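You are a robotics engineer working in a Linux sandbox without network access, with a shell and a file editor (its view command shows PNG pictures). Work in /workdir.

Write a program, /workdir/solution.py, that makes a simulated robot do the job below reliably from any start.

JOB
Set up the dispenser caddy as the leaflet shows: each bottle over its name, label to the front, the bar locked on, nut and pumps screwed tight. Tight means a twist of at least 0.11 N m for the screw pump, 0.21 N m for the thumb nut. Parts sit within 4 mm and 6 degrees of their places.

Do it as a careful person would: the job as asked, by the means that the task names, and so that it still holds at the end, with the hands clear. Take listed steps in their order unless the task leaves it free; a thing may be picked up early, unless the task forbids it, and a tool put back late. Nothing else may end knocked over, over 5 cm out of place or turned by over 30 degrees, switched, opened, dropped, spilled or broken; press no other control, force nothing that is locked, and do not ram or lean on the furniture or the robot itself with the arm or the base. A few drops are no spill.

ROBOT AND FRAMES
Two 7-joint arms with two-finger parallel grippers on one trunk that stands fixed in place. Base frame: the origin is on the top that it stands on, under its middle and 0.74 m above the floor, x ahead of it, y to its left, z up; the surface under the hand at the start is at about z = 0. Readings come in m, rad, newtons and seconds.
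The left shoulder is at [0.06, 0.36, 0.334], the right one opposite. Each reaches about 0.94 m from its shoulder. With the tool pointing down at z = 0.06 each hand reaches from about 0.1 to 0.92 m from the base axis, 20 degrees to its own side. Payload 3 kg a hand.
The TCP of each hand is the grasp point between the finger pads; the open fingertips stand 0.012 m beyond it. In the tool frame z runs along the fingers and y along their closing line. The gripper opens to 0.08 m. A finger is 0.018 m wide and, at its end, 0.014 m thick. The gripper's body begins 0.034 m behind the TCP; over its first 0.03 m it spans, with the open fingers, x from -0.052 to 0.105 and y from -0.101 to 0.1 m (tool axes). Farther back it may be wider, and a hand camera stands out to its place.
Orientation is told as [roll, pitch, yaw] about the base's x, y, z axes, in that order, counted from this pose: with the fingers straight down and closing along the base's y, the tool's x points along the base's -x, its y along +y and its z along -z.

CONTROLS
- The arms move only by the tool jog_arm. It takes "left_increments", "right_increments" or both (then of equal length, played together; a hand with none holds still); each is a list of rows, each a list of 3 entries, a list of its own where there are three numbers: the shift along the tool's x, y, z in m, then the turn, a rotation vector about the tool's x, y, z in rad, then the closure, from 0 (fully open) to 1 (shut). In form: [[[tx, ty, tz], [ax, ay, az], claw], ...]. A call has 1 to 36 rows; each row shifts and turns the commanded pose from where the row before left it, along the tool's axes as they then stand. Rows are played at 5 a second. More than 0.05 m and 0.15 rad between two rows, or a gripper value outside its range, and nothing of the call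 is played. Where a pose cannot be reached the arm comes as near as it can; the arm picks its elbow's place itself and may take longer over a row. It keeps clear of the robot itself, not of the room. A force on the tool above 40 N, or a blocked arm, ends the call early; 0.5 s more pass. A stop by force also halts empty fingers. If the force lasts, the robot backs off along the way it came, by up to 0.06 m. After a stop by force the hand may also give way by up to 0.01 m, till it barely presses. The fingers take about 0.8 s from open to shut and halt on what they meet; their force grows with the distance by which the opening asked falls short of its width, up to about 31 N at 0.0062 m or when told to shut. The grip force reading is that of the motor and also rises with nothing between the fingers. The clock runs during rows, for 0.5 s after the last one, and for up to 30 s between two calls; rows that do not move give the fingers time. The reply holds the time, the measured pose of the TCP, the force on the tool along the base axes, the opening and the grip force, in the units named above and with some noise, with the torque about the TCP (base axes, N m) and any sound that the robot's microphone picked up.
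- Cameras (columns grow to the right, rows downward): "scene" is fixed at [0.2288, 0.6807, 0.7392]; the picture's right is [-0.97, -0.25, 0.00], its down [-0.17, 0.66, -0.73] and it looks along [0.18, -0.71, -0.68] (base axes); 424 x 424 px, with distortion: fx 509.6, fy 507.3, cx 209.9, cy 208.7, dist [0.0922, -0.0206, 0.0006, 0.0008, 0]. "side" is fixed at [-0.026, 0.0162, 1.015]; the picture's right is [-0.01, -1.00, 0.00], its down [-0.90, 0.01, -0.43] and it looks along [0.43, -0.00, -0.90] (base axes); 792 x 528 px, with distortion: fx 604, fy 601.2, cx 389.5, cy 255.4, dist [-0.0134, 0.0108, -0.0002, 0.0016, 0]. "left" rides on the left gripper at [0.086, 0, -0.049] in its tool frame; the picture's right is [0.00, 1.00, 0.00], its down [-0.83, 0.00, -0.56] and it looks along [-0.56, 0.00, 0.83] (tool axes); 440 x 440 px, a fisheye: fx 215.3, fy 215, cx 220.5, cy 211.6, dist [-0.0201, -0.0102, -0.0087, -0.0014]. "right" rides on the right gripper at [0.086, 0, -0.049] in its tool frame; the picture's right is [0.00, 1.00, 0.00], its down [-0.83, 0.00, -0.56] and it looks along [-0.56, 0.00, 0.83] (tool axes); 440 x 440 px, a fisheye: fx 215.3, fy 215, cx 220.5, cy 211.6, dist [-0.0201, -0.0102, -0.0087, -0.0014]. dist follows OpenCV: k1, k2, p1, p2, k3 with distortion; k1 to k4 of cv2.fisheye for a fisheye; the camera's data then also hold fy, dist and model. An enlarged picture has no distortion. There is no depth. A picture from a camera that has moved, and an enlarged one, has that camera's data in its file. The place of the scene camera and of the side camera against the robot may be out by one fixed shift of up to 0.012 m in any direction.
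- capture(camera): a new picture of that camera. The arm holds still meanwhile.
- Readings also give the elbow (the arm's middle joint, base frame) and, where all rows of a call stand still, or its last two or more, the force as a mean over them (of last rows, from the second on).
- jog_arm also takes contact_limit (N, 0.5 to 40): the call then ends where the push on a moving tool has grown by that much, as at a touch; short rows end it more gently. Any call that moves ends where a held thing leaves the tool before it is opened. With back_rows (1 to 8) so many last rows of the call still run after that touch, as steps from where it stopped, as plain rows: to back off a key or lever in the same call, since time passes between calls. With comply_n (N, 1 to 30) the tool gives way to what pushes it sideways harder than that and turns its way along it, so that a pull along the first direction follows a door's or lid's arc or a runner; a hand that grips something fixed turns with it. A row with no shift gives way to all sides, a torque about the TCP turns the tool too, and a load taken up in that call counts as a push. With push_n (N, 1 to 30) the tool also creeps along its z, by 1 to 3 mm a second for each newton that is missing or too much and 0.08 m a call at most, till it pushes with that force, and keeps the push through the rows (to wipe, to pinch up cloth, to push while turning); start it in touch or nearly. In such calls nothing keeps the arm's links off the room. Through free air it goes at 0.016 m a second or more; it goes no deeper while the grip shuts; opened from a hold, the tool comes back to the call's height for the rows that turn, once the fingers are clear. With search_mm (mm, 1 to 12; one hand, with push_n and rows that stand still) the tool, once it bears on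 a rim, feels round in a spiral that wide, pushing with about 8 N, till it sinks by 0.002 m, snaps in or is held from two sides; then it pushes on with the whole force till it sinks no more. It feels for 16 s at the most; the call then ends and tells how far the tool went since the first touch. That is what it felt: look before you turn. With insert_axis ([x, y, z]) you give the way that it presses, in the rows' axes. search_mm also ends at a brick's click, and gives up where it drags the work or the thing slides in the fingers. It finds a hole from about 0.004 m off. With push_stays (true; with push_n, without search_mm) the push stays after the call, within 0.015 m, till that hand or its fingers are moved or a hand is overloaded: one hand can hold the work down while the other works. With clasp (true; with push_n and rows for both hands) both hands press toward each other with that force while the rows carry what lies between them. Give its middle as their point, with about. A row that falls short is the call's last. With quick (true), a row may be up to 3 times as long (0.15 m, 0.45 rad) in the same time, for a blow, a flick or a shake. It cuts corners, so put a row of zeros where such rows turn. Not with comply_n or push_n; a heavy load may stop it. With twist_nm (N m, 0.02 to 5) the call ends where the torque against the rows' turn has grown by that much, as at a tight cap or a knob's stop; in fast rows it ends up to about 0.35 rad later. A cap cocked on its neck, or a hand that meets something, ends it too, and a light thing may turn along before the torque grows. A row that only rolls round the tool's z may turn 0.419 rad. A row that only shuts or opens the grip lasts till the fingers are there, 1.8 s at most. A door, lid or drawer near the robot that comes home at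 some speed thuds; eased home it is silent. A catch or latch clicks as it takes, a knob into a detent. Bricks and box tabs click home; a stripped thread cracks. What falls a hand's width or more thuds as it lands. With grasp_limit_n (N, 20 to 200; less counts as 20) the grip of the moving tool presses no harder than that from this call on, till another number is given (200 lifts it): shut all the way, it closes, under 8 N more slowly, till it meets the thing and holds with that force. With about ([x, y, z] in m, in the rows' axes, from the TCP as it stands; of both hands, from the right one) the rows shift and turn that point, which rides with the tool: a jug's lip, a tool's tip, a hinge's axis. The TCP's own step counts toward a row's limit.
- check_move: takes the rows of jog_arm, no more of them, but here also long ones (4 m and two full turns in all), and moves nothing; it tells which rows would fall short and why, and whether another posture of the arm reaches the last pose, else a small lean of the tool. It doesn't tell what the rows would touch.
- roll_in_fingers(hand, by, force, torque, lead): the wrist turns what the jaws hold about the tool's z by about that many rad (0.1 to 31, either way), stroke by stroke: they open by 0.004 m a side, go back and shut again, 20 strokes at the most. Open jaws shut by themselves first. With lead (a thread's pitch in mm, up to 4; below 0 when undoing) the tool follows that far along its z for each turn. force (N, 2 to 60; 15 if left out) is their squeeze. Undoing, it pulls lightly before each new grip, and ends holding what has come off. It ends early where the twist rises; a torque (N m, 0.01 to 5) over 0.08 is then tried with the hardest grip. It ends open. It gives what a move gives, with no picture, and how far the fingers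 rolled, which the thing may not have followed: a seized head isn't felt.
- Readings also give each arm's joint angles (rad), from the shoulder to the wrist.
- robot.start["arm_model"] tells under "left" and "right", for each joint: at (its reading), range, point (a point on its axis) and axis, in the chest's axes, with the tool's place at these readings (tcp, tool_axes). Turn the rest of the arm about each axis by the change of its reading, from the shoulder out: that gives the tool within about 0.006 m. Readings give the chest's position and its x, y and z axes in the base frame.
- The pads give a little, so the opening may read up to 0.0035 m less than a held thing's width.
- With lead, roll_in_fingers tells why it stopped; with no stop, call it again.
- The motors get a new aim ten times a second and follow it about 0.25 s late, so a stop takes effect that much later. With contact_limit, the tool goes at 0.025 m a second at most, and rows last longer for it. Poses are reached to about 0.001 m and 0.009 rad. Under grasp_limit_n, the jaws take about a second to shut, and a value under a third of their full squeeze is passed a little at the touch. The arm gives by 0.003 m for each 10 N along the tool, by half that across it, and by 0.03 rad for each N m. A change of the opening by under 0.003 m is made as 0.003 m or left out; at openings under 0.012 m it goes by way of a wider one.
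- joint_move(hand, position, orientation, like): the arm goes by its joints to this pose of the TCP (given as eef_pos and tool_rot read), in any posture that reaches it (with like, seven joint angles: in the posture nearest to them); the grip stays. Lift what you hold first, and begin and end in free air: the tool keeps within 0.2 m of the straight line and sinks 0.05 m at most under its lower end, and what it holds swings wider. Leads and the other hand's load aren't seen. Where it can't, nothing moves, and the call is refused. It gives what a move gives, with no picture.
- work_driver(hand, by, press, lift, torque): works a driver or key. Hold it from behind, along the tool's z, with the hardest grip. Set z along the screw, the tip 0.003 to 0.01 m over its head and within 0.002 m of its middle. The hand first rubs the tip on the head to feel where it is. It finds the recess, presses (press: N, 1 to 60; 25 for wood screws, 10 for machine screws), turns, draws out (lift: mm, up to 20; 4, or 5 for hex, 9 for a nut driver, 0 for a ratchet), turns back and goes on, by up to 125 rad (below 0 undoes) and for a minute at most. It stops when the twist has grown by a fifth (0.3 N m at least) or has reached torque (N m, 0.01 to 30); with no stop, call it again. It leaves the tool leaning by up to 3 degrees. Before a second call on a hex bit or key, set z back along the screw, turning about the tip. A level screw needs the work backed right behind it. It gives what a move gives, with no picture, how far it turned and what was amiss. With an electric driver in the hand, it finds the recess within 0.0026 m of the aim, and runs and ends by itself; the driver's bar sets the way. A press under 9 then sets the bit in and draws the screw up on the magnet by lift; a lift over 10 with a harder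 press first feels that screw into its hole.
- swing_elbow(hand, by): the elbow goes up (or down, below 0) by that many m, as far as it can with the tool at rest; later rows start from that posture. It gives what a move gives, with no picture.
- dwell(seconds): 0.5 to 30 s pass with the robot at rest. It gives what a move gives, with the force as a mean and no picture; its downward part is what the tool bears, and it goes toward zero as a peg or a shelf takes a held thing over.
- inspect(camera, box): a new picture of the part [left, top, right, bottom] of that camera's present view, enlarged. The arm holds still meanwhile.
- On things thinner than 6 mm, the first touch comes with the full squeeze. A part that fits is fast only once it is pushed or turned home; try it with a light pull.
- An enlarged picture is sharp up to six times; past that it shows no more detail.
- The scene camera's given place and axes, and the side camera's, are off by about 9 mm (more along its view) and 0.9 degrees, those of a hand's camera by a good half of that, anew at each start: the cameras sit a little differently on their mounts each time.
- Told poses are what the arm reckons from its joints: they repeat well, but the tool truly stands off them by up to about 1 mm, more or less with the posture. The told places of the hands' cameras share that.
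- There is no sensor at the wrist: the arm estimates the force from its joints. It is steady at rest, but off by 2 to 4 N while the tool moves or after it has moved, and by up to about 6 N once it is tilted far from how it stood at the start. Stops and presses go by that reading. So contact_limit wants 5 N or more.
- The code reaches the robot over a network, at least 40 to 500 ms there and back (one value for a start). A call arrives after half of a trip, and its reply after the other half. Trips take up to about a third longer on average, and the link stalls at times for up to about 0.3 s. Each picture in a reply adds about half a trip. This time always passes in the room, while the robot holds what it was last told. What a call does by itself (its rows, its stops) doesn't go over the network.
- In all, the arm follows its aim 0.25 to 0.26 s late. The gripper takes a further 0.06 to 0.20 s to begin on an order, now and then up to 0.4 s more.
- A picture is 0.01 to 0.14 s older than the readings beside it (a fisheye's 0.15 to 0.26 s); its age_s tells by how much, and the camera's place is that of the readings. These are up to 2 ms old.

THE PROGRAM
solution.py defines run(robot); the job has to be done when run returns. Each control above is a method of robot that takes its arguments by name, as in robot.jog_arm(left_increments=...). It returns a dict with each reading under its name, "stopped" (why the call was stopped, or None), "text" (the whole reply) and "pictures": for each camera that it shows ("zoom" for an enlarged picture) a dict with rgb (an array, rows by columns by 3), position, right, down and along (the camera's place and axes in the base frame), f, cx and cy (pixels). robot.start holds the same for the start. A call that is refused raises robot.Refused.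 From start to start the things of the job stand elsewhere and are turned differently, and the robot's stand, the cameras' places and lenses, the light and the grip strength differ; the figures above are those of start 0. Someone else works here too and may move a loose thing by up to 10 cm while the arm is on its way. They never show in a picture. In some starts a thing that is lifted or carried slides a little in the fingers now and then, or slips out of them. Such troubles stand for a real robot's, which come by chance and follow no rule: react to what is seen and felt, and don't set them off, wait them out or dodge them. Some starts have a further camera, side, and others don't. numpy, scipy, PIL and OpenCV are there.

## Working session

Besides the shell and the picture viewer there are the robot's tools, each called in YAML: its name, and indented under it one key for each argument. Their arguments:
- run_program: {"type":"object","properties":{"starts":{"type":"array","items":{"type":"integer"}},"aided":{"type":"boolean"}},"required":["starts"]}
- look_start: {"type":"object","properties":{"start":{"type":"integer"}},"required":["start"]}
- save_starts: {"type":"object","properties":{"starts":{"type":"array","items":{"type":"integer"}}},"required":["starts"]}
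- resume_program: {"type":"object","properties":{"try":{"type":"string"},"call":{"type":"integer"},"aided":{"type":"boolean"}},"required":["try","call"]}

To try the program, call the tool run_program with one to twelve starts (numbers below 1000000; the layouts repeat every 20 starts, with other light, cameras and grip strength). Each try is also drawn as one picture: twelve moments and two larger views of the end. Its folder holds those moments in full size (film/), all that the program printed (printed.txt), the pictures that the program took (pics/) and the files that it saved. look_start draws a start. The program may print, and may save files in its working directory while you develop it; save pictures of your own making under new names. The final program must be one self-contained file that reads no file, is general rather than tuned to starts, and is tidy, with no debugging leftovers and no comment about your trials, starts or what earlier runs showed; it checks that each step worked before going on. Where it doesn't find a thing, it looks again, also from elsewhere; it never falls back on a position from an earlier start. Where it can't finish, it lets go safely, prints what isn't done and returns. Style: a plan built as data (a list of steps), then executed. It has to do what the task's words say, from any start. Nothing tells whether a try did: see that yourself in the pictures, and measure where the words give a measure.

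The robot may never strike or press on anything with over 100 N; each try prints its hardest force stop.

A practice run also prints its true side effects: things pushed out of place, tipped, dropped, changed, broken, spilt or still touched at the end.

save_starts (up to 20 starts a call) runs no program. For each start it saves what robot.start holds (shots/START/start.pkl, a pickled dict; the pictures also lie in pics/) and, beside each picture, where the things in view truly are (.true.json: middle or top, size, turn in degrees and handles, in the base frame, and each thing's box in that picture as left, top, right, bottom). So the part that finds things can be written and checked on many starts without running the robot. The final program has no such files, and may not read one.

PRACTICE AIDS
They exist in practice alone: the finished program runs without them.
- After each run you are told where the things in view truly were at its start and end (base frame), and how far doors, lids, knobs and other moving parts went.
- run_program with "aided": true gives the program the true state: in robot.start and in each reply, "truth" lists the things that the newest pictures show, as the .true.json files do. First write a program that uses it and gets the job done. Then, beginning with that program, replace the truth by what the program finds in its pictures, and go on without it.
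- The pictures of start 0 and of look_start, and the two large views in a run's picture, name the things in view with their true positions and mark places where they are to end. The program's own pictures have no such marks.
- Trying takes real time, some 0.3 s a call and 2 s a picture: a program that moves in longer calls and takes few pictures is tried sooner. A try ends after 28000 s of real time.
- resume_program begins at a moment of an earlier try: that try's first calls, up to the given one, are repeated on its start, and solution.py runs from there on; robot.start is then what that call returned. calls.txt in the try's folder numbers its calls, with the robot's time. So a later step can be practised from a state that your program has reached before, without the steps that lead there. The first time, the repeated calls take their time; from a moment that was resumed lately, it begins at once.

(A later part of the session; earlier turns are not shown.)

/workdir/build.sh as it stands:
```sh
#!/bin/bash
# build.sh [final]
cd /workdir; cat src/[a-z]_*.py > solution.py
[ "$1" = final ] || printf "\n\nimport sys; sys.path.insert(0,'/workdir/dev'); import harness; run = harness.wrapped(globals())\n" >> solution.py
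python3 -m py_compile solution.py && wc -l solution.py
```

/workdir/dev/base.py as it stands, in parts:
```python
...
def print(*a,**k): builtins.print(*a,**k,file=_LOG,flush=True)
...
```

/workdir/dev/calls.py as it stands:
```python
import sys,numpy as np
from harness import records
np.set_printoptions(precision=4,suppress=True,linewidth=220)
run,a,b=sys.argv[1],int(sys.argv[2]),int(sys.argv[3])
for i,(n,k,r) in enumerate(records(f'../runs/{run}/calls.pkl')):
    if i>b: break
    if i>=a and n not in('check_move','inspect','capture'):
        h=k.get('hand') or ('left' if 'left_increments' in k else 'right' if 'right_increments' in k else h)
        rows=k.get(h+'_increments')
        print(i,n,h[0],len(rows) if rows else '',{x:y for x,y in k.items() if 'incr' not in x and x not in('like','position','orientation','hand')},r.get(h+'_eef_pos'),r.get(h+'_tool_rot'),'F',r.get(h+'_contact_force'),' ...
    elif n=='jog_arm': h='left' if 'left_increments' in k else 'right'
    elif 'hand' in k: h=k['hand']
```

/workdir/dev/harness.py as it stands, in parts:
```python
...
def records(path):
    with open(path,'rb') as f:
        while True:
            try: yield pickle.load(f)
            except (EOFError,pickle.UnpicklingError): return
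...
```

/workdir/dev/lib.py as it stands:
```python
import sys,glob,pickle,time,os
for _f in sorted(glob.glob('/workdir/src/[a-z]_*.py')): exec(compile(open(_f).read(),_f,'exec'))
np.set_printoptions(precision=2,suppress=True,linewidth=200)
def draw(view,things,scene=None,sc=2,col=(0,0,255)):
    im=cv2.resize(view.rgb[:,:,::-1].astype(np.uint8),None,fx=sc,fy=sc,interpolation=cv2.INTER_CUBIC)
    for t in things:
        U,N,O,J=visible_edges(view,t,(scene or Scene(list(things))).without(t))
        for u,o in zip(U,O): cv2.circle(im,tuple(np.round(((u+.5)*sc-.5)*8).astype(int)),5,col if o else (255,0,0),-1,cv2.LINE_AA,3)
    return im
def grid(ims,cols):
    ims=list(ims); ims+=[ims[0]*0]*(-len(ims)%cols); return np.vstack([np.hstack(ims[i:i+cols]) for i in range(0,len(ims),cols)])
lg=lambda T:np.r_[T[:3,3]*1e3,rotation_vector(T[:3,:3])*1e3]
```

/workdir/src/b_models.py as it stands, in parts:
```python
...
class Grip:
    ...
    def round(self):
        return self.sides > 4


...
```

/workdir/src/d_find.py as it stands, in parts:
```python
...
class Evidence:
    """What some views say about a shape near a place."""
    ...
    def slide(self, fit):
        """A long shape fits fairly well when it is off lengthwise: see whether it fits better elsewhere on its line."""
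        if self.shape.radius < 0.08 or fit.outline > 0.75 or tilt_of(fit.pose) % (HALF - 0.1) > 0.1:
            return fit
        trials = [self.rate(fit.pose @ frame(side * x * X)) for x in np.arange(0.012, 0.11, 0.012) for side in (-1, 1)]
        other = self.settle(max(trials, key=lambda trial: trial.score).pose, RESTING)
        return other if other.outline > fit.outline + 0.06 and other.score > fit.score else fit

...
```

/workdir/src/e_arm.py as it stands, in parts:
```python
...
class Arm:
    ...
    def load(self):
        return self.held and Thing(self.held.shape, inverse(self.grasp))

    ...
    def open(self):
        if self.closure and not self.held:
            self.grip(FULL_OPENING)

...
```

```bash
cd /workdir/dev && sed -i 's/tilt_of(fit.pose) % (HALF - 0.1) > 0.1/abs(fit.pose[2, 2]) < 0.99/' ../src/d_find.py && (cd .. && ./build.sh) && python3 - <<'EOF'
import pickle
R=pickle.load(open('/tmp/r1.pkl','rb'))+pickle.load(open('/tmp/r2.pkl','rb'))
for r in R:
    if r[2]==0 and (r[3]>.004 or not(r[9] or r[7]>-.1 and r[8]<20)): print([round(float(x),3) if not isinstance(x,str) else x for x in r])
EOF
awk '{n=substr($0,2,4)+0} n>=1130 && n<=1260' ../runs/036_start34/log.txt | grep -v "label" | cut -c1-200 | head -50; ls ../runs/036_start34/state_* | tail -8
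```

```text
2226 solution.py
['near', 'pump', 0.0, 0.001, -0.518, 0.301, 0.715, -0.519, 4.019, 0.0, 0.0]
['near', 'nut', 0.0, 0.015, 0.368, 0.546, 0.859, 0.184, 2.504, 1.0, 0.0]
['near', 'pump', 0.0, 0.001, -0.599, 0.324, 0.661, -0.588, 2.005, 0.0, 0.0]
['one', 'shampoo bottle', 0.0, 0.004, 0.001, 0.602, 0.673, -0.005, 0.056, 1.0, 0.0]
['near', 'caddy', 0.0, 0.005, 0.372, 0.656, 0.801, 0.337, 82.66, 1.0, 1.0]
['near', 'bar', 0.0, 0.007, 0.653, 0.709, 0.804, 0.389, 14.347, 1.0, 1.0]
['near', 'pump', 0.0, 0.015, -0.189, 0.508, 0.761, -0.431, 4.314, 1.0, 0.0]
['near', 'pump', 0.0, 0.008, -0.438, 0.256, 0.706, -0.518, 3.545, 0.0, 0.0]
['near', 'nut', 0.0, 0.012, 0.386, 0.555, 0.847, 0.087, 2.794, 1.0, 0.0]
['near', 'pump', 0.0, 0.001, -0.669, 0.243, 0.607, -0.669, 2.569, 0.0, 0.0]
['one', 'shampoo bottle', 0.0, 0.004, 0.445, 0.693, 0.773, 0.486, 7.304, 1.0, 1.0]
['one', 'conditioner bottle', 0.0, 0.004, 0.683, 0.82, 0.61, 0.718, 27.507, 1.0, 1.0]
['one', 'nut', 0.0, 0.007, -0.003, 0.542, 0.795, 0.001, 0.018, 1.0, 0.0]
[1137  1777 1760]  locate pump v2 s0.7 m0.74 o0.69 sc26 [ 490.3 -486.1   14.5] y43 t90.0 err[ 0.5 -1.1  0.1] dy0 T90
[1140  1777 1770] PICK pump right spot[ 7.6  3.2 20.8] z[-0.8  -0.34 -0.5 ] x[-0.46 -0.2   0.87] out [ 0.  0. 40.]
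[1147  1797 1774]  refit pump s0.7 m0.77 o0.61 d [-0.   0.4  0. ] [ 0.  -0.   0.5] [ 490.3 -485.7   14.5] y44 t90.0 err[ 0.3 -0.7  0.1] dy1 T90
[1153  1806 1781]    > jog_arm r [0.5044, -0.5005, 0.0624] [-2.5, 1.6, 0.8] stopped in row 8 (right hand): the held thing left the tool; the commanded pose is now the measured one
[1153  1808 1781] ## trouble: the pump has slipped
[1176  1842 1806]  locate pump v4 s0.1 m0.78 o0.71 sc0 [384.   65.4 107.9] y-79 t0.0 err[ 0.5 -0.3 -0.6] dy-1 T0
[1186  1858 1818]  locate pump v2 s0.0 m0.79 o0.63 sc0 [383.7  65.3 106.9] y-78 t0.0 err[ 0.3 -0.6 -1.6] dy0 T0
[1186  1858 1832] NO PICK pump
[1186  1858 1948] NO PICK pump
[1186  1858 1949] ## trouble: there is no way to take the pump and put it down
[1213  1925 1993]  locate pump v2 s0.0 m0.75 o0.66 sc0 [383.5  65.4 107.3] y-77 t0.0 err[ 0.  -0.5 -1.2] dy1 T0
[1213  1925 2012] NO PICK pump
[1213  1925 2125] NO PICK pump
[1213  1925 2126] ## trouble: there is no way to take the pump and put it down
[1241  1990 2164]  locate pump v2 s0.0 m0.78 o0.62 sc0 [383.6  65.4 107.3] y-77 t0.0 err[ 0.2 -0.6 -1.2] dy1 T0
[1241  1990 2180] NO PICK pump
[1241  1990 2271] NO PICK pump
[1241  1990 2272] ## trouble: there is no way to take the pump and put it down
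../runs/036_start34/state_358.pkl
../runs/036_start34/state_405.pkl
../runs/036_start34/state_749.pkl
../runs/036_start34/state_761.pkl
../runs/036_start34/state_808.pkl
../runs/036_start34/state_910.pkl
../runs/036_start34/state_923.pkl
../runs/036_start34/state_971.pkl
```

```bash
cd /workdir/dev && export OMP_NUM_THREADS=1; python3 calls.py 036_start34 1150 1177 | cut -c1-150 | grep -i "capture"; python3 - <<'EOF'
import pickle
S=pickle.load(open('/workdir/runs/036_start34/state_1137.pkl','rb'))
print([None if p is None else p[:3,3].round(3) for p in S['poses']],[i for i,o in S['fitted']])
EOF
```

```text
[array([0.626, 0.106, 0.   ]), array([0.386, 0.038, 0.   ]), array([ 0.412, -0.276, -0.   ]), array([0.379, 0.136, 0.008]), array([0.382, 0.065, 0.008]), array([ 0.389, -0.004,  0.008]), array([0.386, 0.037, 0.098]), array([0.382, 0.136, 0.108]), array([0.384, 0.065, 0.108]), array([ 0.49 , -0.486,  0.014]), array([ 0.393, -0.072,  0.104])] [3, 4, 5, 6, 10, 7, 8]
```

```bash
cd /workdir/dev && export OMP_NUM_THREADS=1; python3 - <<'EOF'
import harness
R=list(harness.records('/workdir/runs/036_start34/calls.pkl'))
print([i for i in range(1150,1190) if R[i][0]=='capture'])
for i in range(1150,1180):
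    t=[(x['name'],x['centre'],x['tilt']) for x in R[i][2].get('truth') or [] if x['name']=='screw pump']
    if R[i][0]=='capture': print(i,t)
EOF
```

```text
[1163, 1166, 1173, 1176, 1180, 1185]
1163 [('screw pump', [0.375, 0.064, 0.09], 0), ('screw pump', [0.371, 0.135, 0.09], 0), ('screw pump', [0.485, -0.464, 0.011], 90)]
1166 [('screw pump', [0.375, 0.064, 0.09], 0), ('screw pump', [0.371, 0.135, 0.09], 0), ('screw pump', [0.485, -0.464, 0.011], 90)]
1173 [('screw pump', [0.375, 0.064, 0.09], 0), ('screw pump', [0.371, 0.135, 0.09], 0), ('screw pump', [0.485, -0.464, 0.011], 90)]
1176 [('screw pump', [0.375, 0.064, 0.09], 0), ('screw pump', [0.371, 0.135, 0.09], 0), ('screw pump', [0.485, -0.464, 0.011], 90)]
```

```bash
cd /workdir/dev && export OMP_NUM_THREADS=1; DBG=1 timeout 500 python3 t16.py 036_start34 1137 9:lost 1163,1166,1173,1176 2>&1 | cut -c1-170 | tail -30
```

```text
      cand 36 s-0.83 m0.02 o0.36 sc-12.9 [ 432.4 -336.3   94. ] y13 t0.0 err[-50.7 119.3  64.5] dy-20 T90
      cand 36 s-0.86 m0.02 o0.34 sc-13.5 [ 425.2 -335.1   94. ] y161 t0.0 err[-56.9 137.1  64.5] dy128 T90
      cand 36 s-0.68 m0.02 o0.35 sc-10.3 [ 430.8 -359.8   94. ] y36 t0.0 err[-49.   97.2  64.5] dy3 T90
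      cand 36 s-0.66 m0.02 o0.26 sc-10.2 [ 439.4 -365.5   94. ] y179 t0.0 err[-45.5 107.2  64.5] dy146 T90
      cand 36 s-0.66 m0.02 o0.29 sc-10.3 [ 437.1 -363.6   94. ] y-132 t0.0 err[-54.4 106.2  64.5] dy-165 T90
      cand 36 s-0.67 m0.02 o0.28 sc-10.5 [ 432.2 -368.1   94. ] y-144 t0.0 err[-57.9 103.   64.5] dy-177 T90
      cand 36 s-0.68 m0.02 o0.35 sc-10.3 [ 430.8 -359.8   94. ] y36 t0.0 err[-49.   97.2  64.5] dy3 T90
      cand 24 s0.06 m0.66 o0.69 sc0.1 [384.1  64.3 109.4] y-83 t0.0 err[ 0.4 -0.8  0.9] dy-5 T0
      cand 24 s-0.03 m0.92 o0.64 sc-0.1 [384.   64.1 110.4] y-174 t0.0 err[8.1 8.7 1.9] dy-96 T0
      cand 24 s0.12 m0.78 o0.71 sc0.1 [384.   65.4 107.9] y-79 t0.0 err[ 0.5 -0.3 -0.6] dy-1 T0
      cand 24 s0.00 m0.97 o0.52 sc0.0 [383.7  68.5 105. ] y-170 t0.0 err[ 7.2 13.1 -3.5] dy-92 T0
      cand 24 s0.00 m0.96 o0.58 sc0.0 [384.1  65.4 105.1] y-171 t0.0 err[ 7.7 10.  -3.4] dy-93 T0
      cand 24 s-0.02 m0.91 o0.59 sc-0.1 [384.2  65.9 107.7] y-147 t0.0 err[ 4.6  9.3 -0.8] dy-69 T0
      cand 40 s0.34 m0.50 o0.73 sc7.3 [ 487.4 -484.9   14.5] y33 t90.0 err[-1.  -1.1  0.1] dy0 T90
      cand 40 s0.29 m0.50 o0.66 sc6.0 [ 487.3 -484.8   14.5] y33 t90.0 err[-14.5  -9.7   0.1] dy-0 T90
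      cand 40 s0.35 m0.51 o0.73 sc7.4 [ 487.3 -484.8   14.5] y33 t90.0 err[-1.1 -0.9  0.1] dy-0 T90
      cand 40 s0.32 m0.52 o0.67 sc6.7 [ 487.2 -485.    14.5] y-147 t90.0 err[-10.6  -7.2  11.5] dy180 T90
      cand 40 s0.31 m0.51 o0.62 sc6.3 [ 490.8 -490.3   14.5] y-147 t90.0 err[-1.4 -8.9 11.5] dy180 T90
      cand 40 s0.30 m0.51 o0.66 sc6.3 [ 487.3 -484.9   14.5] y33 t90.0 err[-14.5  -9.7   0.2] dy-0 T90
      cand 40 s0.35 m0.51 o0.73 sc7.4 [ 487.3 -484.8   14.5] y33 t90.0 err[-1.1 -0.9  0.1] dy-0 T90
      cand 40 s0.27 m0.47 o0.73 sc5.2 [ 489.8 -487.2   17.3] y-24 t105.7 err[ 2.7 -3.1  9.7] dy-57 T90
      cand 40 s0.26 m0.47 o0.64 sc4.8 [ 488.9 -488.8   22.1] y-16 t116.4 err[-0.4 -5.6 16.8] dy-49 T90
      cand 40 s0.38 m0.54 o0.75 sc7.5 [ 487.1 -484.9   15.8] y33 t89.7 err[-5.4 -3.8 -3.5] dy-0 T90
      cand 40 s0.36 m0.51 o0.75 sc7.6 [ 488.1 -485.7   13.2] y26 t93.0 err[-0.4 -1.7 -0. ] dy-7 T90
      cand 40 s0.34 m0.52 o0.67 sc6.8 [ 488.  -485.7   13.2] y-147 t92.3 err[-8.2 -7.4 11.5] dy180 T90
      cand 40 s0.33 m0.52 o0.68 sc6.6 [ 488.  -485.6   12.3] y-145 t93.0 err[-3.4 -4.2  9.9] dy-178 T90
[   0     0   12]  locate pump v4 s0.3 m0.51 o0.73 sc7 [ 487.3 -484.8   14.5] y33 t90.0 err[-1.1 -0.9  0.1] dy-0 T90
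  -> [ 487.3 -484.8   14.5] y33 t90.0 err[-1.1 -0.9  0.1] dy-0 T90
```

```bash
cd /workdir
cd dev; cat runsim.sh; (time SG=1 timeout 570 ./runsim.sh) 2>&1 | tail -30 | cut -c1-200
```

```text
export OMP_NUM_THREADS=1; cd /workdir/dev; M=$1; (timeout 570 python3 sim.py $M 13 1 2 3 4 10 11 12 14 0 > /tmp/s1.txt 2>&1 & timeout 570 python3 sim.py $M 5 6 7 8 9 15 16 17 18 19 > /tmp/s2.txt 2>&1; wait); cat /tmp/s1.txt /tmp/s2.txt | cut -c1-330
    for n in map(int,A): j=trial(n,seed,seed>0)
                           ~~~~~^^^^^^^^^^^^^^^
  File "/workdir/dev/sim.py", line 96, in trial
    for names in step.names: getattr(j,step.action.__name__)(*names)
                             ~~~~~~~~~~~~~~~~~~~~~~~~~~~~~~~^^^^^^^^
  File "/workdir/src/g_job.py", line 457, in screw_pump
    pump, neck, lags = self.bring(lambda: self.pump_for(name)), self.necks[name], 0
                       ~~~~~~~~~~^^^^^^^^^^^^^^^^^^^^^^^^^^^^^
  File "/workdir/src/g_job.py", line 357, in bring
    self.deliver(arm, place)
    ~~~~~~~~~~~~^^^^^^^^^^^^
  File "/workdir/dev/sim.py", line 59, in deliver
    Job.deliver(j,*a); it,P=j.placed; it.pose=P
    ~~~~~~~~~~~^^^^^^
  File "/workdir/src/g_job.py", line 332, in deliver
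    if self.set_down(arm, place):
       ~~~~~~~~~~~~~^^^^^^^^^^^^
  File "/workdir/dev/sim.py", line 57, in set_down
    r=Job.set_down(j,arm,place); j.placed=(arm.held,place.pose); j.log[-1]+='>'+(place.anchor.name[:4] if place.anchor else 'TABLE')+f"{np.degrees(HALF-tilt_of(arm.pose)):.0f}"; return r
  File "/workdir/src/g_job.py", line 300, in set_down
    self.take_aim(arm, place, stage == 0 or not place.aside)
    ~~~~~~~~~~~~~^^^^^^^^^^^^^^^^^^^^^^^^^^^^^^^^^^^^^^^^^^^
  File "/workdir/src/g_job.py", line 287, in take_aim
    part.pose = swivelled(part, view.detail, self.scene.without(part), ROLLS)
                                ^^^^^^^^^^^
AttributeError: 'V' object has no attribute 'detail'

real	0m19.045s
user	0m33.145s
sys	0m0.120s
```

```bash
cd /workdir/dev; cat sim.py | cut -c1-220
```

```text
"""kinematic stand-in: sim.py [-m] starts"""
import sys; sys.path.insert(0,"/workdir/dev")
exec(open("/workdir/dev/lib.py").read()); from t8 import layout
RIGHT={0:-.602,2:-.602,4:-.558,7:-.718,8:-.682,10:-.502,14:-.594,15:-.606,16:-.61,17:-.566,19:-.642,13:-.606}
class Fake:
    class Refused(Exception): pass
    def __init__(s,n):
        s.start=pickle.load(open(f'/workdir/shots/{n}/start.pkl','rb')); s.calls=0
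    def set(s,side,pose,q=None):
        a=s.job.rig.arms[side]; q=a.posture(pose) if q is None else q; s.calls+=1
        r={'stopped':None,'text':'',f'{side}_eef_pos':pose[:3,3],f'{side}_tool_rot':Rotation.from_matrix(pose[:3,:3]@DOWN).as_euler('xyz')}
        if q is None: 0 and print('   !no IK',side,pose[:3,3])
        else:
            r[f'{side}_joint angles']=q; P=a.linkage.forward(q)[1]; r[f'{side}_elbow']=P[3]
            s.miny=min(getattr(s,'miny',1),P[2:5,1].min()-s.job.scene.right)
        return r
    def jog_arm(s,left_increments=None,right_increments=None,**k):
        side='left' if left_increments else 'right'; a=s.job.rig.arms[side]; pose=a.pose
        for t,w,c in left_increments or right_increments: pose=pose@frame(t,rotation(w))
        r=s.set(side,pose); w=(1-c)*.08
        if c==1: w=a.held_width if a.held else s.target
        r[f'{side}_gripper_width']=w; r['stopped']='torque' if 'twist_nm' in k and s.job.nut.goals[0].turned>37.9 else None; return r
    def joint_move(s,hand,position,orientation,like): return s.set(hand,frame(position,Rotation.from_euler('xyz',orientation).as_matrix()@DOWN),np.array(like))
    def check_move(s,**k): return dict(text='every row is in reach')
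    def dwell(s,**k): return dict(stopped=None)
    def roll_in_fingers(s,hand,**k):
        p=s.job.rig.arms[hand].pose; p[2,3]=.1185; return dict(s.set(hand,p),text='rose to the torque')
class V:
    def __init__(s,a): s.eye=apply(a.pose,CAMERA)
Arm.look=lambda a,p=None:V(a)
read_label=lambda *a:True
calibrate=lambda *a:0
Scene.find_sides=lambda *a:None
class J(Job):
    def take_stock(j,views,items,slack,anew=None):
        for it in items:
            if it.pose is None: it.pose=j.truth[it]
        if j.rest.pose is None: j.rest.pose=j.rest0
    def refit(j,*a,**k): pass
    def approach(j,arm,part,grasp):
        j.rig.robot.target=part.width(grasp); return Job.approach(j,arm,part,grasp)
    def check_all(j): j.views_of(j.caddy,2,j.arms); j.leave()
    def watch(j,part,view):
        part.pose[2,3]=max(part.pose[2,3],.108 if part.name=='pump' else .104); o=inverse(j.caddy.pose)@part.pose
        if part.name=='pump' and part.goals[0].turned>12.7: o=o@spin(.5*Z)
        return o
    def plan_stroke(j,*a):
        r=Job.plan_stroke(j,*a); j.log[-1]+=r[0].side[0]; return r
    def plan_pick(j,part,f=1):
        if f>1: j.log.append('FINE')
        t=time.time(); r=Job.plan_pick(j,part,f)
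        if not r: return
        gp=hand_fits(r[0],part.pose@r[1],part.opening(r[1]),Room(j.scene)); j.log+=[f'[{gp*1e3:.1f}]']*int(gp<.003); j.log.append(f"{part.name[:4]}:{r[0].side[0]}{np.degrees(HALF-tilt_of(part.pose@r[1])):.0f}"+(f'({time.
    def draw_out(j,part):
        p=part.pose; j.rig.robot.target=0; t=time.time(); Job.draw_out(j,part); j.log.append(f'DRAW{np.linalg.norm(p[:3,3]-part.pose[:3,3])*100:.0f}({time.time()-t:.0f}s)')
    def set_down(j,arm,place):
        r=Job.set_down(j,arm,place); j.placed=(arm.held,place.pose); j.log[-1]+='>'+(place.anchor.name[:4] if place.anchor else 'TABLE')+f"{np.degrees(HALF-tilt_of(arm.pose)):.0f}"; return r
    def deliver(j,*a):
        Job.deliver(j,*a); it,P=j.placed; it.pose=P
        if it is j.nut and -.5<P[2,2]<-.1: it.pose=frame(P[:3,3]*(1,1,0)+.0148*Z,rotation(turn_onto(P[:3,2],P[:3,2]*(1,1,0)))@P[:3,:3])
def setup(n,seed=0,move=False):
    rng=np.random.default_rng(n+100*seed); rb=Fake(n); j=J(rb); rb.job=j; j.log=[]; T=layout(n); j.truth={}; j.scene.right=RIGHT.get(n,-.58); j.scene.left=.65
    names={'dispenser caddy':[j.caddy],'pump stand':[j.stand],'leaflet':[j.leaflet],'locking bar':[j.bar],'thumb nut':[j.nut],'screw pump':list(j.pumps),**{k+' bottle':[b] for k,b in j.bottles.items()}}; lie=[]
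    for t in T:
        if names.get(t['name']):
            it=names[t['name']].pop()
            if t['tilt']>20: lie.append((it,t)); continue
            P=standing(0*Z,np.radians(t['yaw'])); it.pose=shifted(P,np.array(t['centre'])-apply(P,it.shape.middle))
            if abs(it.pose[2,3])<.0011: it.pose[2,3]=0
    if j.nut.pose is None: j.nut.pose=frame((.26,-.2,0))
    for it in names['screw pump']: lie.append((it,dict(centre=[.3,-.35,0])))
    j.rest.pose=j.rest0=j.bar.pose@frame((.005,0,-REST_TOP))
    for it,t in lie:
        room=Room(j.scene)
        for k in range(300):
            if t['centre'][2]>.018 and t['centre'][2]<.03:
                rest=lying(it.shape,PUMP_ROLL*float(os.environ.get('SG',-1))); z=np.array([.33,-.944,0]); P=standing(0*Z,heading(z)-heading(rest[:3,2]))@rest; it.pose=shifted(P,(np.array(t['centre'])+rng.normal(size=3)*k
                if room.gap(it)>-.001: break
                continue
            rest=it.rests[rng.integers(2)]; P=standing(0*Z,np.radians(t.get('yaw',0))-heading(rest[:3,0]) if k<20 and not move else rng.uniform(0,TURN))@rest; it.pose=shifted(P,(np.array(t['centre'])+rng.normal(size=3)*k
            if room.gap(it)>.0005: break
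    if move and seed%2==0: j.nut.pose=j.nut.pose@j.nut.rests[1]
    if move:
        for it in rng.choice([*j.bottles.values(),j.nut,j.caddy,j.stand][:5],2,replace=False):
            room,p0=Room(j.scene.without(it)),it.pose
            for k in range(100):
                it.pose=nudged(p0,np.r_[rng.uniform(.03,.1)*compass(rng.uniform(0,TURN)),0,0,rng.normal()*.3],it.middle)
                if room.gap(it)>.015: break
            else: it.pose=p0
    for it in j.items: j.truth[it]=it.pose; it.pose=None
    j.rest.pose=None; return j,rb
def trial(n,seed=0,move=False):
    j,rb=setup(n,seed,move); t0=time.time(); msg='OK'
    try:
        for step in PLAN:
            for names in step.names: getattr(j,step.action.__name__)(*names)
    except Trouble as e: msg=f'TROUBLE {step.task.format(*names)[:25]}: {e}'
    print(n,msg,f'{time.time()-t0:.0f}s calls {rb.calls} wall {rb.miny:.2f}',' '.join(j.log),flush=True); return j
if __name__=='__main__':
    A=sys.argv[1:]; seed=int(A.pop(0)[2:]) if A[0].startswith('-m') else 0
    for n in map(int,A): j=trial(n,seed,seed>0)
```

```bash
cd /workdir/dev; sed -i 's/    def __init__(s,a): s.eye=apply(a.pose,CAMERA)/    def __init__(s,a): s.eye=apply(a.pose,CAMERA); s.detail=None\nswivelled=lambda t,*a:t.pose/' sim.py; (time SG=1 timeout 575 ./runsim.sh) 2>&1 | tail -30 | cut -c1-260
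```

```text
13 OK 19s calls 410 wall 0.14 sham:l30>cadd30 cond:r30>cadd30 body:r15>cadd15 bar:r15>cadd15 nut:r15>cadd15rrrrrrrrrrrrrrr pump:r0>cadd0rrrrr pump:r0>cadd0rrrrr pump:r0>cadd0rrrrr
1 OK 44s calls 472 wall 0.10 sham:l45>TABLE45 sham:l15>cadd15 cond:l45>cadd45 body:l0>cadd0 [1.5] bar:l0>cadd0 nut:l0>cadd0lllllllllllllll pump:l15>cadd15lllll pump:l0>cadd0lllll pump:r30/TUBE>TABLE16 pump:r45>pump45 pump:r0>cadd0rrrrr
2 OK 72s calls 500 wall 0.09 sham:l45>cadd45 cond:l45(46s)>TABLE45 cond:l30>TABLE60 cond:l0>cadd0 body:r15>cadd15 bar:r0>cadd0 nut:l0>cadd0lllllllllllllll pump:r15>cadd15rllll pump:r0>cadd0rrrrr pump:r30>pump60 pump:r0>cadd0rrrrr
3 OK 32s calls 460 wall 0.12 sham:l30>TABLE30 sham:l15>cadd15 cond:r15>cadd15 body:l15>cadd15 bar:l15>cadd15 nut:l15>cadd15lllllllllllllll pump:l15>cadd15lllll pump:l0>cadd0lllll pump:r30>pump60 pump:r0>cadd0rrrrr
4 OK 35s calls 472 wall 0.09 sham:l45>TABLE45 sham:l15>cadd15 cond:r15>cadd15 body:l15>cadd15 bar:r15>cadd15 nut:r15>cadd15rrrrrrrrrrrrrrr pump:r15>cadd15rrrrr pump:r15>cadd15rllll [2.0] pump:r30/LEN>TABLE30 pump:r45>cadd45rrrrr
10 OK 34s calls 500 wall 0.01 sham:l15>cadd15 cond:r30>cadd30 body:l15>cadd15 bar:r0>TABLE0 bar:r0>cadd0 nut:l30>cadd30rrrrrrrrrrrrrrr pump:r15>cadd15rrrrr pump:r0>cadd0lllll pump:r45>pump45 pump:r0>cadd0lllll
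11 OK 33s calls 467 wall 0.10 sham:l30>cadd30 cond:l45>TABLE45 cond:l0>cadd0 body:l30>cadd30 [1.5] bar:r0>cadd0 nut:l15>cadd15lllllllllllllll pump:r15>cadd15rllll pump:r15>cadd15rllll pump:r45>pump45 pump:r15>cadd15rrrrr
12 OK 27s calls 426 wall 0.15 sham:l15>cadd15 [1.7] cond:l30>cadd30 body:l15>cadd15 bar:r0>cadd0 nut:l15>cadd15lllllllllllllll pump:r15>cadd15rrrrr pump:r0>cadd0rrrrr pump:r0>cadd0rrrrr
14 OK 33s calls 441 wall 0.08 sham:l0>cadd0 cond:l30>cadd30 body:l0>cadd0 bar:l0>cadd0 nut:l15>cadd15lllllllllllllll pump:r15>cadd15rllll pump:r15>cadd15rrrrr [1.5] pump:r15/LEN>TABLE15 pump:r45>cadd45rrrrr
0 OK 51s calls 505 wall 0.11 sham:l0>cadd0 cond:r30>cadd30 body:l0>cadd0 [1.5] bar:l0>cadd0 nut:l15>cadd15lllllllllllllll pump:r0>cadd0rllll pump:r30>pump60 pump:r0>cadd0rllll pump:l30/slide/TUBE>TABLE30 pump:l45>pump45 pump:r0>cadd0rrrrr
5 OK 22s calls 421 wall 0.10 sham:l0>cadd0 cond:l30>cadd30 body:l0>cadd0 bar:l15>cadd15 nut:l0>cadd0lllllllllllllll pump:l0>cadd0lllll pump:l0>cadd0lllll pump:r45>cadd45rllll
6 OK 36s calls 466 wall 0.06 sham:r30>cadd30 cond:l30>cadd30 body:l0>cadd0 bar:l0>cadd0 nut:l15>cadd15lllllllllllllll pump:r15>cadd15rllll pump:r15>cadd15rrrrr pump:r15>TABLE20 pump:r45>pump45 pump:r15>cadd15rrrrr
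7 OK 31s calls 461 wall 0.13 sham:l45>cadd45 cond:r15>cadd15 body:r0>cadd0 bar:l15>cadd15 nut:r45>cadd45rrrrrrrrrrrrrrr pump:r45>cadd45rllll pump:r45>cadd45rrrrr [2.6] pump:r30/TUBE>TABLE30 pump:r45>cadd45rrrrr
8 OK 27s calls 439 wall 0.07 sham:l15>cadd15 cond:l15>cadd15 body:l0>cadd0 bar:l0>cadd0 nut:r30>cadd30rrrrrrrrrrrrrrr pump:r0>cadd0rrrrr pump:r0>cadd0rrrrr pump:r45>pump45 pump:r0>cadd0rrrrr
9 OK 15s calls 419 wall 0.12 sham:l30>cadd30 cond:r15>cadd15 body:r15>cadd15 bar:r15>cadd15 nut:l15>cadd15lllllllllllllll pump:r15>cadd15rrrrr pump:r15>cadd15rrrrr pump:r15>cadd15rrrrr
15 OK 20s calls 432 wall 0.06 sham:l30>cadd30 cond:r15>cadd15 body:r0>cadd0 bar:r0>cadd0 [1.9] nut:r15>cadd15rrrrrrrrrrrrrrr pump:r15>cadd15rllll pump:r0>cadd0rllll pump:r45>cadd45rrrrr
16 OK 46s calls 479 wall 0.11 sham:l45>cadd45 cond:l30>cadd30 body:l0>cadd0 [1.5] bar:l0>TABLE0 bar:l0>cadd0 nut:l15>cadd15lllllllllllllll pump:r15>cadd15rrrrr pump:r15>cadd15rrrrr [2.0] pump:r30(16s)/LEN>TABLE44 pump:r45>pump45 pump:r0>cadd0lllll
17 OK 22s calls 447 wall 0.05 sham:l45>TABLE45 sham:l0>cadd0 cond:l45>cadd45 body:l15>cadd15 bar:l15>cadd15 nut:l15>cadd15lllllllllllllll pump:r15>cadd15rllll pump:l0>cadd0lllll pump:r45>cadd45rllll
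18 OK 23s calls 423 wall 0.06 sham:l0>cadd0 cond:r15>cadd15 body:l0>cadd0 bar:l0>cadd0 nut:r15>cadd15rrrrrrrrrrrrrrr pump:r0>cadd0rrrrr pump:r0>cadd0rrrrr pump:r0>cadd0rrrrr
19 OK 47s calls 430 wall 0.09 sham:l30>cadd30 cond:r15>cadd15 body:l0>cadd0 bar:l0>cadd0 FINE nut:l15>cadd15lllllllllllllll pump:r15>cadd15rllll pump:r15>cadd15rrrrr pump:r45>cadd45rrrrr

real	6m22.008s
user	11m9.002s
sys	0m0.362s
```

```bash
cd /workdir && ./build.sh && ls dev/extra.py 2>/dev/null; df -h /workdir | tail -1; du -sh runs
```

```text
2226 solution.py
/dev/vda        252G  6.0G   76G   8% /
4.4G	runs
```

run_program:
  starts: [22,23,45,46,54,55,40,29]
  aided: true

```text
start 22: the program ran to its end; ended at 2241 s after 1419 calls; force stops 0; side effects: none; picture: runs/044_start22/film.png
truly, at the start (base frame, m): dispenser caddy middle [0.432, 0.065, 0.059], turned -101.0 degrees; shampoo bottle middle [0.244, 0.395, 0.056], turned -9.0 degrees; conditioner bottle middle [0.159, 0.255, 0.056], turned 132.0 degrees; body wash bottle middle [0.332, 0.253, 0.056], turned -97.0 degrees; locking bar middle [0.262, 0.017, 0.015], turned -77.0 degrees; screw pump middle [0.367, -0.148, 0.076], turned -94.0 degrees; screw pump middle [0.372, -0.213, 0.076], turned -86.0 degrees; screw pump middle [0.393, -0.402, 0.011], turned -5.0 degrees; thumb nut middle [0.259, -0.173, 0.011], turned -114.0 degrees; leaflet middle [0.643, 0.074, 0.133], turned -89.0 degrees; pump stand middle [0.381, -0.213, 0.047], turned -86.0 degrees
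truly, at the end (base frame, m): dispenser caddy middle [0.43, 0.065, 0.059], turned -102.0 degrees; shampoo bottle middle [0.45, 0.159, 0.064], turned -105.0 degrees; conditioner bottle middle [0.435, 0.09, 0.064], turned -104.0 degrees; body wash bottle middle [0.42, 0.022, 0.064], turned -105.0 degrees; locking bar middle [0.429, 0.063, 0.101], turned -103.0 degrees; screw pump middle [0.426, 0.092, 0.09], turned -100.0 degrees; screw pump middle [0.441, 0.161, 0.09], turned -102.0 degrees; screw pump middle [0.411, 0.024, 0.09], turned -102.0 degrees; thumb nut middle [0.406, -0.044, 0.115], turned 95.0 degrees

start 23: the program ran to its end; ended at 2003 s after 1298 calls; force stops 0; side effects: none; picture: runs/044_start23/film.png
truly, at the start (base frame, m): dispenser caddy middle [0.404, 0.12, 0.059], turned -77.0 degrees; shampoo bottle middle [0.289, 0.412, 0.056], turned -163.0 degrees; conditioner bottle middle [0.234, 0.3, 0.056], turned 167.0 degrees; body wash bottle middle [0.369, 0.36, 0.056], turned -96.0 degrees; locking bar middle [0.243, 0.108, 0.015], turned -100.0 degrees; screw pump middle [0.406, -0.147, 0.076], turned -93.0 degrees; screw pump middle [0.411, -0.212, 0.076], turned -85.0 degrees; screw pump middle [0.446, -0.342, 0.011], turned -47.0 degrees; thumb nut middle [0.168, -0.088, 0.011], turned 86.0 degrees; leaflet middle [0.617, 0.202, 0.133], turned -83.0 degrees; pump stand middle [0.42, -0.211, 0.047], turned -85.0 degrees
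truly, at the end (base frame, m): dispenser caddy middle [0.404, 0.121, 0.059], turned -77.0 degrees; shampoo bottle middle [0.383, 0.215, 0.064], turned -79.0 degrees; conditioner bottle middle [0.398, 0.147, 0.064], turned -79.0 degrees; body wash bottle middle [0.414, 0.078, 0.064], turned -79.0 degrees; locking bar middle [0.406, 0.119, 0.101], turned -77.0 degrees; screw pump middle [0.389, 0.145, 0.09], turned -76.0 degrees; screw pump middle [0.374, 0.213, 0.09], turned -76.0 degrees; screw pump middle [0.405, 0.076, 0.09], turned -77.0 degrees; thumb nut middle [0.429, 0.012, 0.115], turned 107.0 degrees

start 45: the program ran to its end; ended at 2055 s after 1322 calls; force stops 0; side effects: none; picture: runs/044_start45/film.png
truly, at the start (base frame, m): dispenser caddy middle [0.406, 0.103, 0.059], turned -115.0 degrees; shampoo bottle middle [0.426, 0.505, 0.056], turned -61.0 degrees; conditioner bottle middle [0.265, 0.299, 0.056], turned -105.0 degrees; body wash bottle middle [0.487, 0.325, 0.056], turned 164.0 degrees; locking bar middle [0.216, 0.111, 0.015], turned -110.0 degrees; screw pump middle [0.452, -0.093, 0.076], turned -109.0 degrees; screw pump middle [0.439, -0.156, 0.076], turned -101.0 degrees; screw pump middle [0.382, -0.359, 0.011], turned 83.0 degrees; thumb nut middle [0.188, -0.054, 0.011], turned -73.0 degrees; pump stand middle [0.448, -0.158, 0.047], turned -101.0 degrees; leaflet middle [0.637, 0.085, 0.133], turned -93.0 degrees
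truly, at the end (base frame, m): dispenser caddy middle [0.406, 0.107, 0.059], turned -115.0 degrees; shampoo bottle middle [0.447, 0.193, 0.064], turned -118.0 degrees; conditioner bottle middle [0.417, 0.13, 0.064], turned -118.0 degrees; body wash bottle middle [0.387, 0.067, 0.064], turned -118.0 degrees; locking bar middle [0.405, 0.103, 0.101], turned -116.0 degrees; screw pump middle [0.439, 0.197, 0.09], turned -117.0 degrees; screw pump middle [0.409, 0.134, 0.09], turned -115.0 degrees; screw pump middle [0.379, 0.071, 0.09], turned -115.0 degrees; thumb nut middle [0.358, 0.005, 0.115], turned -103.0 degrees

start 46: the program ran to its end; ended at 2176 s after 1265 calls; force stops 0; side effects: none; picture: runs/044_start46/film.png
truly, at the start (base frame, m): dispenser caddy middle [0.377, -0.001, 0.059], turned -70.0 degrees; shampoo bottle middle [0.158, 0.203, 0.056], turned -115.0 degrees; conditioner bottle middle [0.248, 0.243, 0.056], turned -99.0 degrees; body wash bottle middle [0.376, 0.222, 0.056], turned -132.0 degrees; locking bar middle [0.177, 0.031, 0.015], turned -56.0 degrees; screw pump middle [0.359, -0.192, 0.076], turned -118.0 degrees; screw pump middle [0.337, -0.253, 0.076], turned -110.0 degrees; screw pump middle [0.34, -0.451, 0.011], turned 175.0 degrees; thumb nut middle [0.18, -0.124, 0.011], turned -123.0 degrees; leaflet middle [0.595, 0.059, 0.133], turned -93.0 degrees; pump stand middle [0.346, -0.256, 0.047], turned -110.0 degrees
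truly, at the end (base frame, m): dispenser caddy middle [0.379, 0.001, 0.059], turned -69.0 degrees; shampoo bottle middle [0.344, 0.091, 0.064], turned -71.0 degrees; conditioner bottle middle [0.37, 0.025, 0.064], turned -71.0 degrees; body wash bottle middle [0.396, -0.04, 0.064], turned -69.0 degrees; locking bar middle [0.381, -0.001, 0.101], turned -68.0 degrees; screw pump middle [0.361, 0.022, 0.09], turned -68.0 degrees; screw pump middle [0.336, 0.087, 0.09], turned -68.0 degrees; screw pump middle [0.416, -0.123, 0.039], turned -142.0 degrees; thumb nut middle [0.42, -0.103, 0.115], turned -148.0 degrees
1091 trouble: the pump is not where it was
1134 trouble: the pump cannot be put down
1153 trouble: matmul: Input operand 1 has a mismatch in its core dimension 0, with gufunc signature (n?,k),(k,m?)->(n?,m?) (size 3 is different from 4)
1170 trouble: matmul: Input operand 1 has a mismatch in its core dimension 0, with gufunc signature (n?,k),(k,m?)->(n?,m?) (size 3 is different from 4)
1187 trouble: matmul: Input operand 1 has a mismatch in its core dimension 0, with gufunc signature (n?,k),(k,m?)->(n?,m?) (size 3 is different from 4)
1204 trouble: matmul: Input operand 1 has a mismatch in its core dimension 0, with gufunc signature (n?,k),(k,m?)->(n?,m?) (size 3 is different from 4)
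1221 trouble: matmul: Input operand 1 has a mismatch in its core dimension 0, with gufunc signature (n?,k),(k,m?)->(n?,m?) (size 3 is different from 4)
1238 trouble: matmul: Input operand 1 has a mismatch in its core dimension 0, with gufunc signature (n?,k),(k,m?)->(n?,m?) (size 3 is different from 4)
1255 trouble: matmul: Input operand 1 has a mismatch in its core dimension 0, with gufunc signature (n?,k),(k,m?)->(n?,m?) (size 3 is different from 4)
1257 trouble: matmul: Input operand 1 has a mismatch in its core dimension 0, with gufunc signature (n?,k),(k,m?)->(n?,m?) (size 3 is different from 4)
1265 NOT DONE: screw a pump tight on the body wash
1265 NOT DONE: check the finished caddy

start 54: the program ran to its end; ended at 2017 s after 1245 calls; force stops 0; side effects: none; picture: runs/044_start54/film.png
truly, at the start (base frame, m): dispenser caddy middle [0.385, 0.04, 0.059], turned -87.0 degrees; shampoo bottle middle [0.404, 0.334, 0.056], turned 159.0 degrees; conditioner bottle middle [0.312, 0.241, 0.056], turned -94.0 degrees; body wash bottle middle [0.461, 0.234, 0.056], turned 137.0 degrees; locking bar middle [0.246, 0.017, 0.015], turned -105.0 degrees; screw pump middle [0.389, -0.214, 0.076], turned -86.0 degrees; screw pump middle [0.403, -0.277, 0.076], turned -78.0 degrees; screw pump middle [0.443, -0.376, 0.013], turned 108.0 degrees; thumb nut middle [0.261, -0.146, 0.011], turned -90.0 degrees; leaflet middle [0.627, 0.096, 0.133], turned -85.0 degrees; pump stand middle [0.412, -0.276, 0.047], turned -78.0 degrees
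truly, at the end (base frame, m): dispenser caddy middle [0.385, 0.041, 0.059], turned -87.0 degrees; shampoo bottle middle [0.38, 0.137, 0.064], turned -89.0 degrees; conditioner bottle middle [0.383, 0.067, 0.064], turned -89.0 degrees; body wash bottle middle [0.387, -0.003, 0.064], turned -89.0 degrees; locking bar middle [0.386, 0.038, 0.101], turned -87.0 degrees; screw pump middle [0.371, 0.136, 0.09], turned -87.0 degrees; screw pump middle [0.374, 0.066, 0.09], turned -87.0 degrees; screw pump middle [0.378, -0.004, 0.09], turned -86.0 degrees; thumb nut middle [0.391, -0.071, 0.115], turned -58.0 degrees

start 55: the program ran to its end; ended at 1787 s after 1205 calls; force stops 0; side effects: none; picture: runs/044_start55/film.png
truly, at the start (base frame, m): dispenser caddy middle [0.376, 0.05, 0.059], turned -89.0 degrees; shampoo bottle middle [0.299, 0.354, 0.056], turned -105.0 degrees; conditioner bottle middle [0.291, 0.257, 0.056], turned -93.0 degrees; body wash bottle middle [0.487, 0.192, 0.056], turned 174.0 degrees; locking bar middle [0.21, 0.017, 0.015], turned -85.0 degrees; screw pump middle [0.407, -0.213, 0.076], turned -88.0 degrees; screw pump middle [0.418, -0.278, 0.076], turned -80.0 degrees; screw pump middle [0.43, -0.397, 0.011], turned 43.0 degrees; thumb nut middle [0.298, -0.22, 0.011], turned 152.0 degrees; leaflet middle [0.652, 0.092, 0.133], turned -91.0 degrees; pump stand middle [0.427, -0.276, 0.047], turned -80.0 degrees
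truly, at the end (base frame, m): dispenser caddy middle [0.375, 0.051, 0.059], turned -89.0 degrees; shampoo bottle middle [0.374, 0.147, 0.064], turned -91.0 degrees; conditioner bottle middle [0.375, 0.077, 0.064], turned -91.0 degrees; body wash bottle middle [0.375, 0.007, 0.064], turned -91.0 degrees; locking bar middle [0.375, 0.048, 0.101], turned -89.0 degrees; screw pump middle [0.364, 0.146, 0.09], turned -88.0 degrees; screw pump middle [0.365, 0.076, 0.09], turned -89.0 degrees; screw pump middle [0.366, 0.007, 0.09], turned -90.0 degrees; thumb nut middle [0.376, -0.061, 0.115], turned 121.0 degrees

start 40: the program ran to its end; ended at 2955 s after 1462 calls; force stops 2, the hardest at 40 N; side effects: none; picture: runs/044_start40/film.png
truly, at the start (base frame, m): dispenser caddy middle [0.432, 0.071, 0.059], turned -83.0 degrees; shampoo bottle middle [0.422, 0.335, 0.056], turned 16.0 degrees; conditioner bottle middle [0.237, 0.285, 0.056], turned -98.0 degrees; body wash bottle middle [0.419, 0.258, 0.056], turned -114.0 degrees; locking bar middle [0.302, 0.086, 0.015], turned -88.0 degrees; screw pump middle [0.405, -0.15, 0.021], turned 19.0 degrees; screw pump middle [0.428, -0.246, 0.076], turned -84.0 degrees; screw pump middle [0.457, -0.35, 0.011], turned 69.0 degrees; thumb nut middle [0.253, -0.116, 0.011], turned -94.0 degrees; pump stand middle [0.437, -0.245, 0.047], turned -84.0 degrees; leaflet middle [0.617, 0.033, 0.133], turned -91.0 degrees; bar rest middle [0.303, 0.08, 0.006], turned -88.0 degrees
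truly, at the end (base frame, m): dispenser caddy middle [0.405, 0.059, 0.059], turned -84.0 degrees; shampoo bottle middle [0.395, 0.154, 0.064], turned -86.0 degrees; conditioner bottle middle [0.402, 0.085, 0.064], turned -86.0 degrees; body wash bottle middle [0.41, 0.015, 0.064], turned -86.0 degrees; locking bar middle [0.405, 0.056, 0.101], turned -83.0 degrees; screw pump middle [0.393, 0.084, 0.09], turned -84.0 degrees; screw pump middle [0.386, 0.153, 0.09], turned -83.0 degrees; screw pump middle [0.401, 0.014, 0.09], turned -85.0 degrees; thumb nut middle [0.418, -0.052, 0.115], turned -51.0 degrees
289 trouble: the left arm was stopped: stopped in row 2 (left hand): the force on the tool passed its limit at 40 N (the readings are from after the stop); the commanded pose is now the measured one
935 trouble: there is no way to take the pump and put it down
1249 trouble: the pump stand is not where it was

start 29: the program ran to its end; ended at 1904 s after 1291 calls; force stops 0; side effects: none; picture: runs/044_start29/film.png
truly, at the start (base frame, m): dispenser caddy middle [0.37, -0.022, 0.059], turned -118.0 degrees; shampoo bottle middle [0.315, 0.293, 0.056], turned -78.0 degrees; conditioner bottle middle [0.181, 0.167, 0.056], turned -40.0 degrees; body wash bottle middle [0.271, 0.195, 0.056], turned -110.0 degrees; locking bar middle [0.171, -0.071, 0.015], turned -61.0 degrees; screw pump middle [0.351, -0.266, 0.076], turned -75.0 degrees; screw pump middle [0.376, -0.326, 0.076], turned -67.0 degrees; screw pump middle [0.402, -0.386, 0.076], turned -59.0 degrees; thumb nut middle [0.161, -0.229, 0.011], turned -112.0 degrees; pump stand middle [0.385, -0.323, 0.047], turned -67.0 degrees; leaflet middle [0.601, 0.023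, 0.133], turned -92.0 degrees
truly, at the end (base frame, m): dispenser caddy middle [0.369, -0.019, 0.059], turned -119.0 degrees; shampoo bottle middle [0.416, 0.064, 0.064], turned -122.0 degrees; conditioner bottle middle [0.382, 0.003, 0.064], turned -122.0 degrees; body wash bottle middle [0.348, -0.058, 0.064], turned -122.0 degrees; locking bar middle [0.368, -0.022, 0.101], turned -120.0 degrees; screw pump middle [0.408, 0.069, 0.09], turned -120.0 degrees; screw pump middle [0.374, 0.008, 0.09], turned -120.0 degrees; screw pump middle [0.34, -0.053, 0.09], turned -119.0 degrees; thumb nut middle [0.314, -0.117, 0.115], turned -132.0 degrees
```

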